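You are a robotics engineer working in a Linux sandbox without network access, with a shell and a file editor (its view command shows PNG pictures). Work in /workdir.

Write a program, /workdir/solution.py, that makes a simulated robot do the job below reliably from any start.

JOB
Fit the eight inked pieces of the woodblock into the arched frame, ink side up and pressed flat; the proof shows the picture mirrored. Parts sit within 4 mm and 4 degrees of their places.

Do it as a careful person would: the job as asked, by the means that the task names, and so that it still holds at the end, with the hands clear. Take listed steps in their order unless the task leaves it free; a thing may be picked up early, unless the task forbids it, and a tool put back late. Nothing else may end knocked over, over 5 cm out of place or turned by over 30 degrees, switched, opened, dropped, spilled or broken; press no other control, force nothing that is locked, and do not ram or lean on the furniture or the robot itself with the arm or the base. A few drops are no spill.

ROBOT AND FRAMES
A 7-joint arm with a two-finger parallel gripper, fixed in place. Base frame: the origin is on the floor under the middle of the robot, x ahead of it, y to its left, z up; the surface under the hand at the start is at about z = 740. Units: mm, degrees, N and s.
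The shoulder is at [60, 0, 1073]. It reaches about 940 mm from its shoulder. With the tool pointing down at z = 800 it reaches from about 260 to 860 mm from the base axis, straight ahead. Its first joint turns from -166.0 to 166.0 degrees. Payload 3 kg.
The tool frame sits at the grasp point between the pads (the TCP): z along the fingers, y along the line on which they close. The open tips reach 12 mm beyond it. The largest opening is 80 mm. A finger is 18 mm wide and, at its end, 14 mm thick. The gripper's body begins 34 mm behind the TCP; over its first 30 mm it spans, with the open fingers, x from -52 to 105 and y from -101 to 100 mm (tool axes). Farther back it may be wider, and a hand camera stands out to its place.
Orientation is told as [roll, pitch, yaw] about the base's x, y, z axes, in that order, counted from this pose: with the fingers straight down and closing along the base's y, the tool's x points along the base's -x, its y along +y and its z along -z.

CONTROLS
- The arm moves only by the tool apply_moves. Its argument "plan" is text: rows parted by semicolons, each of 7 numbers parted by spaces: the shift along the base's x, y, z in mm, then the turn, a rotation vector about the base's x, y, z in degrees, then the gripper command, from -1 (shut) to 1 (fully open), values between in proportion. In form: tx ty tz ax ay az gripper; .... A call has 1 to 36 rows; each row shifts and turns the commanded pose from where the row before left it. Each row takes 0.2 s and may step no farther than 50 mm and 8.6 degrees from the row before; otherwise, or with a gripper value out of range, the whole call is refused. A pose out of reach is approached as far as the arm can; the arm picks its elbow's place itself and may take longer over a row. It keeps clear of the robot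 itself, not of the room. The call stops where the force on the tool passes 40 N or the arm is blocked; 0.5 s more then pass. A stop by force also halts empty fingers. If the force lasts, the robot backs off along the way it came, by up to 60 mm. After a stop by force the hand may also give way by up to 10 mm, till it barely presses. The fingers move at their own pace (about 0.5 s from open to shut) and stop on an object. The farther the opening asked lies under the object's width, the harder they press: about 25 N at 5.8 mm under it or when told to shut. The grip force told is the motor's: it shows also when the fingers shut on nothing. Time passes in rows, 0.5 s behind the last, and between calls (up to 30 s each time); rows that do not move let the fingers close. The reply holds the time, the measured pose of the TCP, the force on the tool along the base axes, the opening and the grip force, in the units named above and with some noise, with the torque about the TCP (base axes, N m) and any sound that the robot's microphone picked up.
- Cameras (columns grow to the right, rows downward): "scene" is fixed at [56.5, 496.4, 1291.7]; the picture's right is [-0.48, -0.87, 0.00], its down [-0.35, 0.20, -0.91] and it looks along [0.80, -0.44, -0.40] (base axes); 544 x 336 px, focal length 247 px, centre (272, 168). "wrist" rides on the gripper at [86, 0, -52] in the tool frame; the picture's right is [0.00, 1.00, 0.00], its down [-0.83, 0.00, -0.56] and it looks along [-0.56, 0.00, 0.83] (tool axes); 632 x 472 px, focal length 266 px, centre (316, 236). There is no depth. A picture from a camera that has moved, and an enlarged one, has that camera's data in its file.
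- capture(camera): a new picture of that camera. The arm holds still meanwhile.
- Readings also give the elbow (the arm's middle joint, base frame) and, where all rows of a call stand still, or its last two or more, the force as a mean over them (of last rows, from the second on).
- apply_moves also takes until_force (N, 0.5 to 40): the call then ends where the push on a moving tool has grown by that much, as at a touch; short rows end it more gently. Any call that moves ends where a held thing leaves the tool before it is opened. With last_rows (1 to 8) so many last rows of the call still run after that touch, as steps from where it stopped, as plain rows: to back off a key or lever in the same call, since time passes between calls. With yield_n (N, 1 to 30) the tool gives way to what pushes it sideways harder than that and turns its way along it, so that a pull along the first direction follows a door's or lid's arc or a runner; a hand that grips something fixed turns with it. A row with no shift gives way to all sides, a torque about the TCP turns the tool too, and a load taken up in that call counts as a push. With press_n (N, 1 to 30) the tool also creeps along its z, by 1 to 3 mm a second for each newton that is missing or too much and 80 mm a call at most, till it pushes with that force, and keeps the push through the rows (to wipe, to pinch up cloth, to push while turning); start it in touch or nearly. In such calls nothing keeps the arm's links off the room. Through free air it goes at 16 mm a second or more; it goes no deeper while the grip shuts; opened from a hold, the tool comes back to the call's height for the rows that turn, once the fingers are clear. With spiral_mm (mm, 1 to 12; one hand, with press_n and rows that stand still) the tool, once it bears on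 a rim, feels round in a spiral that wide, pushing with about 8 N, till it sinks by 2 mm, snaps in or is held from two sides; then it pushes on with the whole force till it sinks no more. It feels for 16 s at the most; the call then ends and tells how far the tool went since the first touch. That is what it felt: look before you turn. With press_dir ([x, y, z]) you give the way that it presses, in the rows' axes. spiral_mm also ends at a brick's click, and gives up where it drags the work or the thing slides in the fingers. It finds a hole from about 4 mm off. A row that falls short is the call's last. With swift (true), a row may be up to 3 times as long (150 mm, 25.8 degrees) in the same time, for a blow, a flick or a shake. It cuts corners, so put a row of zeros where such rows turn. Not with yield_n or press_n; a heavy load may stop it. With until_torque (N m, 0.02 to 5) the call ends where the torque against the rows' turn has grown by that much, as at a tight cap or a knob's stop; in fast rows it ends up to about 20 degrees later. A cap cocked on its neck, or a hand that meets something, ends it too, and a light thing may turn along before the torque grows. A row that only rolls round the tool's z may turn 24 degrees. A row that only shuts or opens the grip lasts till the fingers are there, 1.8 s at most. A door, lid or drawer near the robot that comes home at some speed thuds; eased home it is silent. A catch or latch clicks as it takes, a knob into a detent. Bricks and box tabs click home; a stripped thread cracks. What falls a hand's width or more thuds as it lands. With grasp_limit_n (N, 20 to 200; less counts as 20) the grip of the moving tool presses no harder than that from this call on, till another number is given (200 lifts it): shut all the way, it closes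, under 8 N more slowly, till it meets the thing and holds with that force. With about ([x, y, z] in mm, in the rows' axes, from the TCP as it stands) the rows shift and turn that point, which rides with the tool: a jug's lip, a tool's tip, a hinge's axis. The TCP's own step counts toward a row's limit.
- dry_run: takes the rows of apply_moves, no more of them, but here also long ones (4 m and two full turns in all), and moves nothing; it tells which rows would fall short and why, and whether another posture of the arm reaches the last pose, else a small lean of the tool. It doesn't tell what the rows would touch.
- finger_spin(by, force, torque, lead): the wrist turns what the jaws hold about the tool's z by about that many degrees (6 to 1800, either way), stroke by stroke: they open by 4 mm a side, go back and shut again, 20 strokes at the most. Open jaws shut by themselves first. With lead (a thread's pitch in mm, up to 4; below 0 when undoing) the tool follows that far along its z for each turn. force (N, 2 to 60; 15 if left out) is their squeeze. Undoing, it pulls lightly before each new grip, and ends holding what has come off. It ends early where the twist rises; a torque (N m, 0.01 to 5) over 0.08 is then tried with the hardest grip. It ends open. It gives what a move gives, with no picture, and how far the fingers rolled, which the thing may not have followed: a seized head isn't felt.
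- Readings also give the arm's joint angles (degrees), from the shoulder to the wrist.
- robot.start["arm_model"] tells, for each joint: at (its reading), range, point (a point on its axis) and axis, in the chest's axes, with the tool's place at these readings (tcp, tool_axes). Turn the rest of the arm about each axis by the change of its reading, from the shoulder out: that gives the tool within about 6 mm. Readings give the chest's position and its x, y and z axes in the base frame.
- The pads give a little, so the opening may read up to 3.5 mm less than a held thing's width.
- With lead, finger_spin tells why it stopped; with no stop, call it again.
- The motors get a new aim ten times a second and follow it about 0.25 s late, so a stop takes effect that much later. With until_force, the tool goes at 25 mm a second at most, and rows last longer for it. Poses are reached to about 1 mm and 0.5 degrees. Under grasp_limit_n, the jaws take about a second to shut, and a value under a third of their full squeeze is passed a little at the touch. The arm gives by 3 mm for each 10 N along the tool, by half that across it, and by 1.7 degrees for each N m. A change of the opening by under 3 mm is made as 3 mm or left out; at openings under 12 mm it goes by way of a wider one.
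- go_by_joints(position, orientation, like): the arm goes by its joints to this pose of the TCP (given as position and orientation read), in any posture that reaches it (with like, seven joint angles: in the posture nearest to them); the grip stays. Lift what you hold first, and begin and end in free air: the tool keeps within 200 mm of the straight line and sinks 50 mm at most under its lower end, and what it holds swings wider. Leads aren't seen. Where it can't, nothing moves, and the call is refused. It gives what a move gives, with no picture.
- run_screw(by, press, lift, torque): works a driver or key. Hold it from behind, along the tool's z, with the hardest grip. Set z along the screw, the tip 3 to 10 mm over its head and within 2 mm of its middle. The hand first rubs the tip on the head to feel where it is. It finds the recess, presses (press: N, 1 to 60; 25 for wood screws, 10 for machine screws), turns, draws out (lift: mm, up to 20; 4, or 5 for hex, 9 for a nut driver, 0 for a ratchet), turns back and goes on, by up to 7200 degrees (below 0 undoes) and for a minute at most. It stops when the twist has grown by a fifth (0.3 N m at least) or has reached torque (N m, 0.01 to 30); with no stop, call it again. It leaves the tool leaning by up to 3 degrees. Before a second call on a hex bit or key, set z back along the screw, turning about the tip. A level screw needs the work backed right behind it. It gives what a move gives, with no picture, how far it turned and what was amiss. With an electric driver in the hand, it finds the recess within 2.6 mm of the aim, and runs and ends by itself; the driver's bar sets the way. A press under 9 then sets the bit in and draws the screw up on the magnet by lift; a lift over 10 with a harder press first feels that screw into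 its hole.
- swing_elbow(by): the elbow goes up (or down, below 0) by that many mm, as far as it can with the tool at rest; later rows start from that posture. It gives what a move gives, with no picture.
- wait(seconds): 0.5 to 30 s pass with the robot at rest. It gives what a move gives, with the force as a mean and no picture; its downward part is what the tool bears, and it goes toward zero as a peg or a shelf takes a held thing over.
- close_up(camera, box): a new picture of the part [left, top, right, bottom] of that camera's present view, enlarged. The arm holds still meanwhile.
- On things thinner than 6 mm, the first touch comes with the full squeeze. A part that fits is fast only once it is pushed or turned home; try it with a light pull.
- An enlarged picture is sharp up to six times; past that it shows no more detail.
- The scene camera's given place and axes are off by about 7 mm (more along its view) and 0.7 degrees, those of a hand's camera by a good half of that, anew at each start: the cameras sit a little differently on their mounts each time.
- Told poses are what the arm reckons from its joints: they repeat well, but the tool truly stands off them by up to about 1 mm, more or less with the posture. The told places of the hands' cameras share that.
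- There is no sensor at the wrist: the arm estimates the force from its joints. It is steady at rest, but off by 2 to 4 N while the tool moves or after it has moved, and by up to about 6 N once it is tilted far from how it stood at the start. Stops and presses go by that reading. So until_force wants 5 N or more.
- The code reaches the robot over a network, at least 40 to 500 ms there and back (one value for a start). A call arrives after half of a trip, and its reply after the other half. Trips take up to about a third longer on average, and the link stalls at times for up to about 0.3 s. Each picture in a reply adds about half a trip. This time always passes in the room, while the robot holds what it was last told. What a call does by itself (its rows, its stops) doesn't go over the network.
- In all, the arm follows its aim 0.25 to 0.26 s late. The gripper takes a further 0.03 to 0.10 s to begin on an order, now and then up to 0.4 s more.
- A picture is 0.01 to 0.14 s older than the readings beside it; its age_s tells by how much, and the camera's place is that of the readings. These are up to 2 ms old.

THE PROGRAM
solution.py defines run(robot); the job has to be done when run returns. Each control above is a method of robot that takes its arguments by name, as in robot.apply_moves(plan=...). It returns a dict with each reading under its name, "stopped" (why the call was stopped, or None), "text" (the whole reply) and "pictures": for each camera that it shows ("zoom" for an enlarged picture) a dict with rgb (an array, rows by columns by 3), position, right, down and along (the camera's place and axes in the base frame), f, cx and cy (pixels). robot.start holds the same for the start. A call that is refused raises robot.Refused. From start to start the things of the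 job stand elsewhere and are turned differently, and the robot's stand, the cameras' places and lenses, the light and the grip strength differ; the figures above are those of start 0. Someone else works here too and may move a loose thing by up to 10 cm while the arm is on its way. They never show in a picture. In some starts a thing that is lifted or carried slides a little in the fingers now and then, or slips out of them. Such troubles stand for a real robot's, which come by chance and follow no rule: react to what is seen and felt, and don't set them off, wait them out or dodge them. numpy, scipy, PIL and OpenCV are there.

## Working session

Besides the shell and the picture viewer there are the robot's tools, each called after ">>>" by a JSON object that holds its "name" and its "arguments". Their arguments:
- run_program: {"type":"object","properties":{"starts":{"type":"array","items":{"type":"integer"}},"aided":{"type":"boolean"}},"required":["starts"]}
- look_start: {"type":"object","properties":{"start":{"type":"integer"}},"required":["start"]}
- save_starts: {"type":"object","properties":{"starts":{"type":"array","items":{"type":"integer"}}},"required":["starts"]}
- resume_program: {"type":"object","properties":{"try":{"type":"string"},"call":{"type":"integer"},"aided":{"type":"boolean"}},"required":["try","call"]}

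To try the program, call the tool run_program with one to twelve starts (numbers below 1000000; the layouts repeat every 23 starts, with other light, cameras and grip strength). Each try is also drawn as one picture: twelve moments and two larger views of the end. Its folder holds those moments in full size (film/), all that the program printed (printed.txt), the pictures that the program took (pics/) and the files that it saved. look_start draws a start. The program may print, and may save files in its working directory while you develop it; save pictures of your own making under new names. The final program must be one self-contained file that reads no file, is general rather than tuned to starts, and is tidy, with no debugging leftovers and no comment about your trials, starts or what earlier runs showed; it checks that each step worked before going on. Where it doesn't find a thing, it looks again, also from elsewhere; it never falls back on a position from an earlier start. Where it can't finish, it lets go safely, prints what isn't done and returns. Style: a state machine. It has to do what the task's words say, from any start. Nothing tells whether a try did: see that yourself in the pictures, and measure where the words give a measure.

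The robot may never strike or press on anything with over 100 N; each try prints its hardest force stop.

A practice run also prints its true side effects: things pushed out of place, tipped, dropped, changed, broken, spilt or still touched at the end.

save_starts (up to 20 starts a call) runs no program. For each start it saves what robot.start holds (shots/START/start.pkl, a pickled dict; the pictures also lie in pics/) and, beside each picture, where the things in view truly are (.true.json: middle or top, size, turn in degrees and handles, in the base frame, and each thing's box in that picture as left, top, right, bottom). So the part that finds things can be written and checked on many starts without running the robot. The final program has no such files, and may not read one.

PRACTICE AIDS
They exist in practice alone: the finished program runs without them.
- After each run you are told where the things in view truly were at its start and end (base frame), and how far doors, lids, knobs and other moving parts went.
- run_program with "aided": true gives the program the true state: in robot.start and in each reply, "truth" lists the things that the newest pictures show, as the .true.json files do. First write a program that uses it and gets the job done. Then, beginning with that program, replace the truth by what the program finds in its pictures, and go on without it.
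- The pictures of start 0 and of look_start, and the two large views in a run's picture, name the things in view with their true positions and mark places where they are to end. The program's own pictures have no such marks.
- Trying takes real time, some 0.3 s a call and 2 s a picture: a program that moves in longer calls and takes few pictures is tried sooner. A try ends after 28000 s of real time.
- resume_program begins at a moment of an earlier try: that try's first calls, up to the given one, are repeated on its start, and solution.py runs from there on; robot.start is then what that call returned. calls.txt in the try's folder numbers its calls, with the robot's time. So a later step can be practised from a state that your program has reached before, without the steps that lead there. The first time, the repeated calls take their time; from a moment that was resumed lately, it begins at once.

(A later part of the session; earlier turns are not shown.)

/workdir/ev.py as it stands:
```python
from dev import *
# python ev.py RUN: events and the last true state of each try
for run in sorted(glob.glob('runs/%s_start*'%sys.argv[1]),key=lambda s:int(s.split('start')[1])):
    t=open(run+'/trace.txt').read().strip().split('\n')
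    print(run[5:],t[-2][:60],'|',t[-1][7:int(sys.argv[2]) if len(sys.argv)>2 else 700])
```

>>> {"name": "run_program", "arguments": {"starts": [25,28,74,97,37,38,39,40,41,42], "aided": true}}

```text
start 25: the program ran to its end; ended at 667 s after 366 calls; force stops 0; side effects: none; picture: runs/016_start25/film.png
truly, at the start (base frame, mm): arched block frame middle [568.0, 50.0, 762.0], turned -90.0 degrees; street piece middle [452.0, 305.0, 761.0], turned 126.0 degrees; gabled house piece middle [553.0, 458.0, 757.0], turned -66.0 degrees; stepped house piece middle [726.0, -255.0, 763.0], turned -141.0 degrees; low house piece middle [730.0, 18.0, 763.0], turned -135.0 degrees; tree piece middle [425.0, 15.0, 751.0], turned -18.0 degrees; sun piece middle [459.0, -291.0, 760.0], turned -173.0 degrees; day sky piece middle [657.0, 276.0, 763.0], turned -53.0 degrees; evening sky piece middle [699.0, -75.0, 763.0], turned -91.0 degrees; inking board middle [625.0, 50.0, 746.0], turned -90.0 degrees
truly, at the end (base frame, mm): arched block frame middle [568.0, 50.0, 762.0], turned -90.0 degrees; street piece middle [511.0, 50.0, 772.0], turned -90.0 degrees; gabled house piece middle [556.0, 126.0, 772.0], turned -90.0 degrees; stepped house piece middle [558.0, 79.0, 772.0], turned -89.0 degrees; low house piece middle [548.0, 30.0, 772.0], turned -90.0 degrees; tree piece middle [559.0, -23.0, 772.0], turned -90.0 degrees; sun piece middle [593.0, 31.0, 772.0], turned -89.0 degrees; day sky piece middle [607.0, 90.0, 772.0], turned -90.0 degrees; evening sky piece middle [608.0, -10.0, 772.0], turned -91.0 degrees; inking board middle [625.0, 50.0, 746.0], turned -90.0 degrees; yellow t-shirt middle [948.0, -80.0, 762.0],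 its own corners (two of the hem, then the upper outer ends) [[999.0, -57.0, 743.0], [944.0, -86.0, 742.0], [916.0, -18.0, 741.0], [992.0, -195.0, 741.0]], the middle of its top edge [903.0, -115.0, 742.0], 22% lying open; woodcut proof middle [959.0, 250.0, 860.0], turned -93.0 degrees
seated 8 pics 119 real 897 close_in:stre>approach approach:stre>find_pieces DROP:gabl recover:gabl>find_pieces choose:stre>nudge nudge:stre>check press:gabl>check choose:gabl>nudge nudge:gabl>check DROP:day  recover:day >find_pieces DROP:even recover:even>find_pieces take:even>set_aside

start 28: the program ran to its end; ended at 1022 s after 459 calls; force stops 0; side effects: none; picture: runs/016_start28/film.png
truly, at the start (base frame, mm): arched block frame middle [627.0, -48.0, 762.0], turned -90.0 degrees; street piece middle [498.0, 205.0, 753.0], turned 88.0 degrees; gabled house piece middle [663.0, 356.0, 758.0], turned 27.0 degrees; stepped house piece middle [784.0, -333.0, 763.0], turned 148.0 degrees; low house piece middle [800.0, 21.0, 763.0], turned -85.0 degrees; tree piece middle [464.0, -233.0, 751.0], turned -160.0 degrees; sun piece middle [584.0, -413.0, 763.0], turned 143.0 degrees; day sky piece middle [780.0, 188.0, 763.0], turned 180.0 degrees; evening sky piece middle [821.0, -119.0, 763.0], turned 140.0 degrees; inking board middle [684.0, -48.0, 746.0], turned -90.0 degrees
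truly, at the end (base frame, mm): arched block frame middle [627.0, -48.0, 762.0], turned -90.0 degrees; street piece middle [571.0, -47.0, 772.0], turned -90.0 degrees; gabled house piece middle [616.0, 29.0, 772.0], turned -91.0 degrees; stepped house piece middle [617.0, -18.0, 772.0], turned -90.0 degrees; low house piece middle [608.0, -68.0, 772.0], turned -91.0 degrees; tree piece middle [619.0, -121.0, 772.0], turned -91.0 degrees; sun piece middle [653.0, -68.0, 772.0], turned -89.0 degrees; day sky piece middle [667.0, -8.0, 772.0], turned -90.0 degrees; evening sky piece middle [668.0, -109.0, 772.0], turned -91.0 degrees; inking board middle [684.0, -48.0, 746.0], turned -90.0 degrees; yellow t-shirt middle [998.0, -180.0, 762.0], its own corners (two of the hem, then the upper outer ends) [[1049.0, -157.0, 743.0], [994.0, -186.0, 742.0], [966.0, -118.0, 741.0], [1042.0, -295.0, 741.0]], the middle of its top edge [953.0, -215.0, 742.0], 22% lying open; woodcut proof middle [1005.0, 179.0, 860.0], turned -77.0 degrees
seated 8 pics 157 real 1300 approach:stre>find_pieces take:stre>set_aside set_aside:stre>push_over push_over:stre>find_pieces DROP:low  recover:low >find_pieces DROP:day  recover:day >find_pieces DROP:even recover:even>find_pieces take:even>set_aside set_aside:even>put_back put_back:even>find_pieces take:even>set_aside

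start 74: the program ran to its end; ended at 2385 s after 885 calls; force stops 0; side effects: none; picture: runs/016_start74/film.png
truly, at the start (base frame, mm): arched block frame middle [627.0, -48.0, 762.0], turned -90.0 degrees; street piece middle [498.0, 205.0, 753.0], turned 88.0 degrees; gabled house piece middle [663.0, 356.0, 758.0], turned 27.0 degrees; stepped house piece middle [784.0, -333.0, 763.0], turned 148.0 degrees; low house piece middle [800.0, 21.0, 763.0], turned -85.0 degrees; tree piece middle [464.0, -233.0, 751.0], turned -160.0 degrees; sun piece middle [584.0, -413.0, 763.0], turned 143.0 degrees; day sky piece middle [780.0, 188.0, 763.0], turned 180.0 degrees; evening sky piece middle [821.0, -119.0, 763.0], turned 140.0 degrees; inking board middle [684.0, -48.0, 746.0], turned -90.0 degrees
truly, at the end (base frame, mm): arched block frame middle [628.0, -48.0, 762.0], turned -91.0 degrees; street piece middle [732.0, 69.0, 766.0], turned -77.0 degrees; gabled house piece middle [616.0, 28.0, 772.0], turned -91.0 degrees; stepped house piece middle [617.0, -19.0, 772.0], turned -91.0 degrees; low house piece middle [607.0, -68.0, 772.0], turned -90.0 degrees; tree piece middle [619.0, -121.0, 772.0], turned -91.0 degrees; sun piece middle [653.0, -69.0, 772.0], turned -92.0 degrees; day sky piece middle [667.0, -9.0, 772.0], turned -91.0 degrees; evening sky piece middle [668.0, -109.0, 772.0], turned -90.0 degrees; inking board middle [684.0, -48.0, 746.0], turned -90.0 degrees; yellow t-shirt middle [998.0, -180.0, 762.0], its own corners (two of the hem, then the upper outer ends) [[1049.0, -157.0, 743.0], [994.0, -186.0, 742.0], [966.0, -118.0, 741.0], [1042.0, -295.0, 741.0]], the middle of its top edge [953.0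, -215.0, 742.0], 22% lying open; woodcut proof middle [1005.0, 179.0, 860.0], turned -77.0 degrees
seated 7 pics 406 real 3053 calibrate:>find_frame calibrate:>find_frame take:stre!slip recover:stre>find_pieces take:stre>set_aside set_aside:stre>push_over push_over:stre>find_pieces close_in:stre>approach approach:stre>find_pieces DROP:stre recover:stre>find_pieces approach:stre>drag drag:stre>find_pieces close_in:stre>approach

start 97: the program ran to its end; ended at 1010 s after 507 calls; force stops 0; side effects: none; picture: runs/016_start97/film.png
truly, at the start (base frame, mm): arched block frame middle [627.0, -48.0, 762.0], turned -90.0 degrees; street piece middle [498.0, 205.0, 753.0], turned 88.0 degrees; gabled house piece middle [663.0, 356.0, 758.0], turned 27.0 degrees; stepped house piece middle [784.0, -333.0, 763.0], turned 148.0 degrees; low house piece middle [800.0, 21.0, 763.0], turned -85.0 degrees; tree piece middle [464.0, -233.0, 751.0], turned -160.0 degrees; sun piece middle [584.0, -413.0, 763.0], turned 143.0 degrees; day sky piece middle [780.0, 188.0, 763.0], turned 180.0 degrees; evening sky piece middle [821.0, -119.0, 763.0], turned 140.0 degrees
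truly, at the end (base frame, mm): arched block frame middle [627.0, -48.0, 762.0], turned -90.0 degrees; street piece middle [570.0, -47.0, 772.0], turned -91.0 degrees; gabled house piece middle [615.0, 29.0, 772.0], turned -91.0 degrees; stepped house piece middle [618.0, -18.0, 772.0], turned -91.0 degrees; low house piece middle [607.0, -67.0, 772.0], turned -91.0 degrees; tree piece middle [618.0, -121.0, 772.0], turned -91.0 degrees; sun piece middle [653.0, -67.0, 772.0], turned -90.0 degrees; day sky piece middle [666.0, -7.0, 772.0], turned -90.0 degrees; evening sky piece middle [668.0, -109.0, 772.0], turned -91.0 degrees; inking board middle [684.0, -48.0, 746.0], turned -90.0 degrees; yellow t-shirt middle [998.0, -180.0, 762.0], its own corners (two of the hem, then the upper outer ends) [[1049.0, -157.0, 743.0], [994.0, -186.0, 742.0], [966.0, -118.0, 741.0], [1042.0, -295.0, 741.0]], the middle of its top edge [953.0, -215.0, 742.0], 22% lying open; woodcut proof middle [1005.0, 179.0, 860.0], turned -77.0 degrees
seated 8 pics 182 real 1354 take:stre>set_aside set_aside:stre>push_over push_over:stre>find_pieces DROP:gabl recover:gabl>find_pieces take:gabl>set_aside set_aside:gabl>push_over push_over:gabl>find_pieces close_in:tree>approach DROP:tree recover:tree>find_pieces take:tree>set_aside set_aside:tree>find_pieces take:tree>set_aside

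start 37: the program ran to its end; ended at 644 s after 325 calls; force stops 0; side effects: none; picture: runs/016_start37/film.png
truly, at the start (base frame, mm): arched block frame middle [618.0, 0.0, 762.0], turned -90.0 degrees; street piece middle [547.0, 255.0, 763.0], turned 88.0 degrees; gabled house piece middle [627.0, 315.0, 763.0], turned -172.0 degrees; stepped house piece middle [490.0, -288.0, 751.0], turned -177.0 degrees; low house piece middle [633.0, 195.0, 763.0], turned -78.0 degrees; tree piece middle [509.0, -196.0, 761.0], turned -99.0 degrees; sun piece middle [641.0, -375.0, 763.0], turned -69.0 degrees; day sky piece middle [768.0, 241.0, 763.0], turned -125.0 degrees; evening sky piece middle [792.0, -195.0, 763.0], turned 123.0 degrees; inking board middle [675.0, 0.0, 746.0], turned -90.0 degrees
truly, at the end (base frame, mm): arched block frame middle [618.0, 0.0, 762.0], turned -90.0 degrees; street piece middle [561.0, 0.0, 772.0], turned -90.0 degrees; gabled house piece middle [606.0, 76.0, 772.0], turned -90.0 degrees; stepped house piece middle [608.0, 29.0, 772.0], turned -90.0 degrees; low house piece middle [598.0, -20.0, 772.0], turned -89.0 degrees; tree piece middle [609.0, -73.0, 772.0], turned -90.0 degrees; sun piece middle [644.0, -20.0, 772.0], turned -90.0 degrees; day sky piece middle [657.0, 40.0, 772.0], turned -90.0 degrees; evening sky piece middle [659.0, -60.0, 772.0], turned -90.0 degrees; inking board middle [675.0, 0.0, 746.0], turned -90.0 degrees; yellow t-shirt middle [998.0, -130.0, 762.0], its own corners (two of the hem, then the upper outer ends) [[1049.0, -107.0, 743.0], [994.0, -136.0, 742.0], [966.0, -68.0, 741.0], [1042.0, -245.0, 741.0]], the middle of its top edge [953.0, -165.0, 742.0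], 22% lying open; woodcut proof middle [996.0, 240.0, 860.0], turned -76.0 degrees
seated 8 pics 97 real 820 DROP:gabl recover:gabl>find_pieces DROP:tree recover:tree>find_pieces DROP:sun recover:sun>find_pieces

start 38: the program ran to its end; ended at 1757 s after 791 calls; force stops 3, the hardest at 43 N; side effects: none; picture: runs/016_start38/film.png
truly, at the start (base frame, mm): arched block frame middle [622.0, 14.0, 762.0], turned -90.0 degrees; street piece middle [451.0, 276.0, 751.0], turned 57.0 degrees; gabled house piece middle [685.0, 388.0, 763.0], turned 23.0 degrees; stepped house piece middle [753.0, -286.0, 763.0], turned 148.0 degrees; low house piece middle [776.0, 65.0, 763.0], turned -110.0 degrees; tree piece middle [519.0, -173.0, 761.0], turned 180.0 degrees; sun piece middle [629.0, -350.0, 763.0], turned 91.0 degrees; day sky piece middle [763.0, 235.0, 763.0], turned -45.0 degrees; evening sky piece middle [800.0, -134.0, 763.0], turned -57.0 degrees; inking board middle [679.0, 14.0, 746.0], turned -90.0 degrees
truly, at the end (base frame, mm): arched block frame middle [618.0, 15.0, 762.0], turned -92.0 degrees; street piece middle [560.0, 17.0, 772.0], turned -92.0 degrees; gabled house piece middle [607.0, 91.0, 772.0], turned -92.0 degrees; stepped house piece middle [609.0, 45.0, 772.0], turned -92.0 degrees; low house piece middle [597.0, -5.0, 772.0], turned -91.0 degrees; tree piece middle [605.0, -59.0, 772.0], turned -92.0 degrees; sun piece middle [642.0, -5.0, 772.0], turned -92.0 degrees; day sky piece middle [657.0, 54.0, 772.0], turned -92.0 degrees; evening sky piece middle [657.0, -46.0, 772.0], turned -92.0 degrees; inking board middle [679.0, 14.0, 746.0], turned -90.0 degrees; woodcut proof middle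 [1009.0, 191.0, 860.0], turned -69.0 degrees; yellow t-shirt middle [998.0, -130.0, 762.0], its own corners (two of the hem, then the upper outer ends) [[1049.0, -107.0, 743.0], [994.0, -136.0, 742.0], [966.0, -68.0, 741.0], [1042.0, -245.0, 741.0]], the middle of its top edge [953.0, -165.0, 742.0], 22% lying open
seated 7 pics 338 real 2274 DROP:stre recover:stre>find_pieces DROP:gabl recover:gabl>find_pieces DROP:low  recover:low >find_pieces choose:step>nudge nudge:step>check align:even!stop recover:even>put_back put_back:even>find_pieces align:even>put_back put_back:even>find_pieces align:even!stop

start 39: the program ran to its end; ended at 811 s after 394 calls; force stops 0; side effects: none; picture: runs/016_start39/film.png
truly, at the start (base frame, mm): arched block frame middle [510.0, 434.0, 762.0], turned -45.0 degrees; street piece middle [205.0, 539.0, 759.0], turned 53.0 degrees; gabled house piece middle [238.0, 684.0, 763.0], turned -49.0 degrees; stepped house piece middle [834.0, 358.0, 763.0], turned -76.0 degrees; low house piece middle [538.0, 642.0, 763.0], turned 129.0 degrees; tree piece middle [501.0, 211.0, 751.0], turned 121.0 degrees; sun piece middle [695.0, 127.0, 763.0], turned -163.0 degrees; day sky piece middle [419.0, 697.0, 763.0], turned 127.0 degrees; evening sky piece middle [664.0, 566.0, 763.0], turned 38.0 degrees
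truly, at the end (base frame, mm): arched block frame middle [510.0, 434.0, 762.0], turned -45.0 degrees; street piece middle [470.0, 394.0, 772.0], turned -45.0 degrees; gabled house piece middle [447.0, 479.0, 772.0], turned -45.0 degrees; stepped house piece middle [482.0, 448.0, 772.0], turned -45.0 degrees; low house piece middle [509.0, 406.0, 772.0], turned -45.0 degrees; tree piece middle [555.0, 377.0, 772.0], turned -45.0 degrees; sun piece middle [541.0, 437.0, 772.0], turned -45.0 degrees; day sky piece middle [508.0, 490.0, 772.0], turned -45.0 degrees; evening sky piece middle [582.0, 421.0, 772.0], turned -45.0 degrees; inking board middle [550.0, 475.0, 746.0], turned -45.0 degrees; woodcut proof middle [559.0, 855.0, 860.0], turned -49.0 degrees; yellow t-shirt middle [868.0, 614.0, 762.0], its own corners (two of the hem, then the upper outer ends) [[888.0, 666.0, 743.0], [870.0, 607.0, 742.0], [802.0, 635.0, 741.0], [981.0, 564.0, 741.0]], the middle of its top edge [861.0, 557.0, 742.0], 22% lying open
seated 8 pics 130 real 1000 DROP:day  recover:day >find_pieces DROP:even recover:even>find_pieces take:even>set_aside set_aside:even>find_pieces take:even>set_aside set_aside:even>push_over push_over:even>find_pieces DROP:sun recover:sun>find_pieces

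start 40: the program ran to its end; ended at 897 s after 432 calls; force stops 0; side effects: none; picture: runs/016_start40/film.png
truly, at the start (base frame, mm): arched block frame middle [627.0, 144.0, 762.0], turned -89.0 degrees; street piece middle [567.0, 477.0, 763.0], turned 87.0 degrees; gabled house piece middle [649.0, 536.0, 759.0], turned -83.0 degrees; stepped house piece middle [607.0, -241.0, 762.0], turned 9.0 degrees; low house piece middle [674.0, 344.0, 763.0], turned 145.0 degrees; tree piece middle [452.0, -51.0, 751.0], turned 48.0 degrees; sun piece middle [746.0, -266.0, 751.0], turned 74.0 degrees; day sky piece middle [792.0, 392.0, 763.0], turned 169.0 degrees; evening sky piece middle [812.0, 175.0, 763.0], turned -113.0 degrees; inking board middle [684.0, 145.0, 746.0], turned -89.0 degrees
truly, at the end (base frame, mm): arched block frame middle [627.0, 144.0, 762.0], turned -89.0 degrees; street piece middle [570.0, 144.0, 772.0], turned -89.0 degrees; gabled house piece middle [615.0, 220.0, 772.0], turned -89.0 degrees; stepped house piece middle [617.0, 174.0, 772.0], turned -89.0 degrees; low house piece middle [607.0, 124.0, 772.0], turned -89.0 degrees; tree piece middle [619.0, 71.0, 772.0], turned -89.0 degrees; sun piece middle [652.0, 124.0, 772.0], turned -89.0 degrees; day sky piece middle [666.0, 185.0, 772.0], turned -89.0 degrees; evening sky piece middle [668.0, 85.0, 772.0], turned -89.0 degrees; inking board middle [684.0, 145.0, 746.0], turned -89.0 degrees; yellow t-shirt middle [998.0, 20.0, 762.0], its own corners (two of the hem, then the upper outer ends) [[1049.0, 43.0, 743.0], [994.0, 14.0, 742.0], [966.0, 82.0, 741.0], [1042.0, -95.0, 741.0]], the middle of its top edge [953.0, -15.0, 742.0],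 22% lying open; woodcut proof middle [1002.0, 351.0, 860.0], turned -87.0 degrees
seated 8 pics 150 real 1125 DROP:stre recover:stre>find_pieces carry:stre!slip recover:stre>find_pieces DROP:step recover:step>find_pieces take:step>set_aside set_aside:step>find_pieces take:step>set_aside set_aside:step>push_over push_over:step>find_pieces DROP:sun recover:sun>find_pieces

start 41: the program ran to its end; ended at 919 s after 449 calls; force stops 0; side effects: none; picture: runs/016_start41/film.png
truly, at the start (base frame, mm): arched block frame middle [618.0, -100.0, 762.0], turned -90.0 degrees; street piece middle [547.0, 155.0, 763.0], turned 88.0 degrees; gabled house piece middle [471.0, 197.0, 751.0], turned -40.0 degrees; stepped house piece middle [791.0, -462.0, 763.0], turned 15.0 degrees; low house piece middle [660.0, 90.0, 763.0], turned -107.0 degrees; tree piece middle [479.0, -335.0, 751.0], turned 9.0 degrees; sun piece middle [698.0, -429.0, 763.0], turned 83.0 degrees; day sky piece middle [782.0, 131.0, 763.0], turned -10.0 degrees; evening sky piece middle [775.0, -19.0, 763.0], turned 48.0 degrees
truly, at the end (base frame, mm): arched block frame middle [618.0, -100.0, 762.0], turned -90.0 degrees; street piece middle [562.0, -100.0, 772.0], turned -90.0 degrees; gabled house piece middle [606.0, -25.0, 772.0], turned -90.0 degrees; stepped house piece middle [609.0, -71.0, 772.0], turned -90.0 degrees; low house piece middle [598.0, -120.0, 772.0], turned -90.0 degrees; tree piece middle [610.0, -173.0, 772.0], turned -90.0 degrees; sun piece middle [644.0, -120.0, 772.0], turned -90.0 degrees; day sky piece middle [657.0, -60.0, 772.0], turned -90.0 degrees; evening sky piece middle [802.0, -61.0, 792.0], turned -89.0 degrees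; inking board middle [675.0, -100.0, 746.0], turned -90.0 degrees; woodcut proof middle [977.0, 65.0, 860.0], turned -88.0 degrees; yellow t-shirt middle [998.0, -230.0, 762.0], its own corners (two of the hem, then the upper outer ends) [[1049.0, -207.0, 743.0], [994.0, -236.0, 742.0], [966.0, -168.0, 741.0], [1042.0, -345.0, 741.0]], the middle of its top edge [953.0, -265.0, 742.0], 22% lying open
seated 7 pics 170 real 1151 DROP:stre recover:stre>find_pieces align:low >put_back put_back:low >find_pieces DROP:day  recover:day >find_pieces DROP:even recover:even>find_pieces take:even>set_aside set_aside:even>find_pieces unwind choose:even>find_pieces

start 42: the program ran to its end; ended at 1098 s after 450 calls; force stops 0; side effects: none; picture: runs/016_start42/film.png
truly, at the start (base frame, mm): arched block frame middle [622.0, -83.0, 762.0], turned -5.0 degrees; street piece middle [538.0, 300.0, 763.0], turned -105.0 degrees; gabled house piece middle [709.0, 326.0, 763.0], turned -7.0 degrees; stepped house piece middle [790.0, -386.0, 763.0], turned 170.0 degrees; low house piece middle [810.0, 64.0, 763.0], turned -160.0 degrees; tree piece middle [465.0, -289.0, 751.0], turned -179.0 degrees; sun piece middle [691.0, -360.0, 763.0], turned 60.0 degrees; day sky piece middle [751.0, 173.0, 763.0], turned -30.0 degrees; evening sky piece middle [829.0, -206.0, 763.0], turned 130.0 degrees; inking board middle [675.0, -50.0, 746.0], turned -90.0 degrees
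truly, at the end (base frame, mm): arched block frame middle [622.0, -83.0, 762.0], turned -5.0 degrees; street piece middle [618.0, -139.0, 772.0], turned -5.0 degrees; gabled house piece middle [546.0, -89.0, 772.0], turned -5.0 degrees; stepped house piece middle [593.0, -91.0, 772.0], turned -5.0 degrees; low house piece middle [641.0, -104.0, 772.0], turned -5.0 degrees; tree piece middle [695.0, -98.0, 772.0], turned -5.0 degrees; sun piece middle [645.0, -60.0, 772.0], turned -5.0 degrees; day sky piece middle [586.0, -41.0, 772.0], turned -5.0 degrees; evening sky piece middle [686.0, -48.0, 772.0], turned -5.0 degrees; inking board middle [675.0, -50.0, 746.0], turned -90.0 degrees; yellow t-shirt middle [998.0, -180.0, 762.0], its own corners (two of the hem, then the upper outer ends) [[1049.0, -157.0, 743.0], [994.0, -186.0, 742.0], [966.0, -118.0, 741.0], [1042.0, -295.0, 741.0]], the middle of its top edge [953.0, -215.0, 742.0], 22% lying open
seated 8 pics 163 real 1319 DROP:gabl recover:gabl>find_pieces DROP:tree recover:tree>find_pieces DROP:step recover:step>find_pieces approach:step>find_pieces take:step>set_aside set_aside:step>find_pieces take:step>set_aside set_aside:step>push_over push_over:step>find_pieces
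```

```bash
cd /workdir && ls && wc -l src/*.py && python ev.py 016 900 | cut -c1-1000
```

```text
all.pkl
base.py
build.py
cal.pkl
cal12.pkl
design.py
dev.py
e1.py
e2.py
e3.py
e4.py
e5.py
e6.py
ed.py
ev.py
fallen.pkl
mkfallen.py
pics
poses.pkl
runs
shots
show_truth.py
solution.py
src
src_v1
src_v2
src_v3
src_v4
start0
street_mean.npy
t1.py
t10.py
t11.py
t12.py
t13.py
t14.py
t15.py
t16.py
t17.py
t18.py
t19.py
t2.py
t20.py
t21.py
t22.py
t23.py
t24.py
t25.py
t26.py
t27.py
t28.py
t29.py
t3.py
t30.py
t31.py
t32.py
t33.py
t34.py
t35.py
t36.py
t37.py
t38.py
t39.py
t4.py
t40.py
t41.py
t42.py
t43.py
t44.py
t45.py
t46.py
t5.py
t6.py
t7.py
t8.py
t9.py
test_drop.py
v
vw.py
vz.py
  271 src/p1_model.py
  271 src/p2_fit.py
  194 src/p3_find.py
  156 src/p4_arm.py
  152 src/p5_grasp.py
  718 src/p6_job.py
   84 src/z_debug.py
 1846 total
016_start25 All eight pieces are seated. | close_in:stre>approach approach:stre>find_pieces DROP:gabl recover:gabl>find_pieces choose:stre>nudge nudge:stre>check press:gabl>check choose:gabl>nudge nudge:gabl>check DROP:day  recover:day >find_pieces DROP:even recover:even>find_pieces take:even>set_aside set_aside:even>push_over push_over:even>find_pieces
016_start28 All eight pieces are seated. | approach:stre>find_pieces take:stre>set_aside set_aside:stre>push_over push_over:stre>find_pieces DROP:low  recover:low >find_pieces DROP:day  recover:day >find_pieces DROP:even recover:even>find_pieces take:even>set_aside set_aside:even>put_back put_back:even>find_pieces take:even>set_aside set_aside:even>find_pieces take:even>set_aside set_aside:even>push_over push_over:even>find_pieces
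016_start37 All eight pieces are seated. | DROP:gabl recover:gabl>find_pieces DROP:tree recover:tree>find_pieces DROP:sun recover:sun>find_pieces
016_start38 Not seated: tree | DROP:stre recover:stre>find_pieces DROP:gabl recover:gabl>find_pieces DROP:low  recover:low >find_pieces choose:step>nudge nudge:step>check align:even!stop recover:even>put_back put_back:even>find_pieces align:even>put_back put_back:even>find_pieces align:even!stop recover:even>put_back put_back:even>find_pieces align:even!stop recover:even>put_back put_back:even>find_pieces align:even>put_back put_back:even>find_pieces choose:tree>find_pieces approach:tree>find_pieces unwind choose:even>nudge nudge:even>check align:sun>put_back put_back:sun>find_pieces take:low >set_aside set_aside:low >find_pieces take:low >set_aside set_aside:low >push_over push_over:low >find_pieces
016_start39 All eight pieces are seated. | DROP:day  recover:day >find_pieces DROP:even recover:even>find_pieces take:even>set_aside set_aside:even>find_pieces take:even>set_aside set_aside:even>push_over push_over:even>find_pieces DROP:sun recover:sun>find_pieces
016_start40 All eight pieces are seated. | DROP:stre recover:stre>find_pieces carry:stre!slip recover:stre>find_pieces DROP:step recover:step>find_pieces take:step>set_aside set_aside:step>find_pieces take:step>set_aside set_aside:step>push_over push_over:step>find_pieces DROP:sun recover:sun>find_pieces
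016_start41 Not seated: evening sky | DROP:stre recover:stre>find_pieces align:low >put_back put_back:low >find_pieces DROP:day  recover:day >find_pieces DROP:even recover:even>find_pieces take:even>set_aside set_aside:even>find_pieces unwind choose:even>find_pieces
016_start42 All eight pieces are seated. | DROP:gabl recover:gabl>find_pieces DROP:tree recover:tree>find_pieces DROP:step recover:step>find_pieces approach:step>find_pieces take:step>set_aside set_aside:step>find_pieces take:step>set_aside set_aside:step>push_over push_over:step>find_pieces
016_start74 Not seated: street | calibrate:>find_frame calibrate:>find_frame take:stre!slip recover:stre>find_pieces take:stre>set_aside set_aside:stre>push_over push_over:stre>find_pieces close_in:stre>approach approach:stre>find_pieces DROP:stre recover:stre>find_pieces approach:stre>drag drag:stre>find_pieces close_in:stre>approach approach:stre>choose approach:stre>find_pieces unwind approach:stre>find_pieces DROP:step recover:step>find_pieces choose:tree>nudge nudge:tree>check choose:gabl>nudge nudge:gabl>check press:day >check choose:day >nudge nudge:day >check DROP:even recover:even>find_pieces take:even>set_aside set_aside:even>find_pieces approach:even>find_pieces approach:even>find_pieces take:even>set_aside set_aside:even>push_over push_over:even>find_pieces approach:stre>find_pieces close_in:stre>approach approach:stre>find_pieces approach:stre>find_pieces unwind approach:stre>find_pieces approach:str
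016_start97 All eight pieces are seated. | take:stre>set_aside set_aside:stre>push_over push_over:stre>find_pieces DROP:gabl recover:gabl>find_pieces take:gabl>set_aside set_aside:gabl>push_over push_over:gabl>find_pieces close_in:tree>approach DROP:tree recover:tree>find_pieces take:tree>set_aside set_aside:tree>find_pieces take:tree>set_aside set_aside:tree>push_over push_over:tree>find_pieces press:tree>check choose:tree>nudge nudge:tree>check DROP:even recover:even>find_pieces take:even>set_aside set_aside:even>find_pieces take:even>set_aside set_aside:even>push_over push_over:even>find_pieces
```

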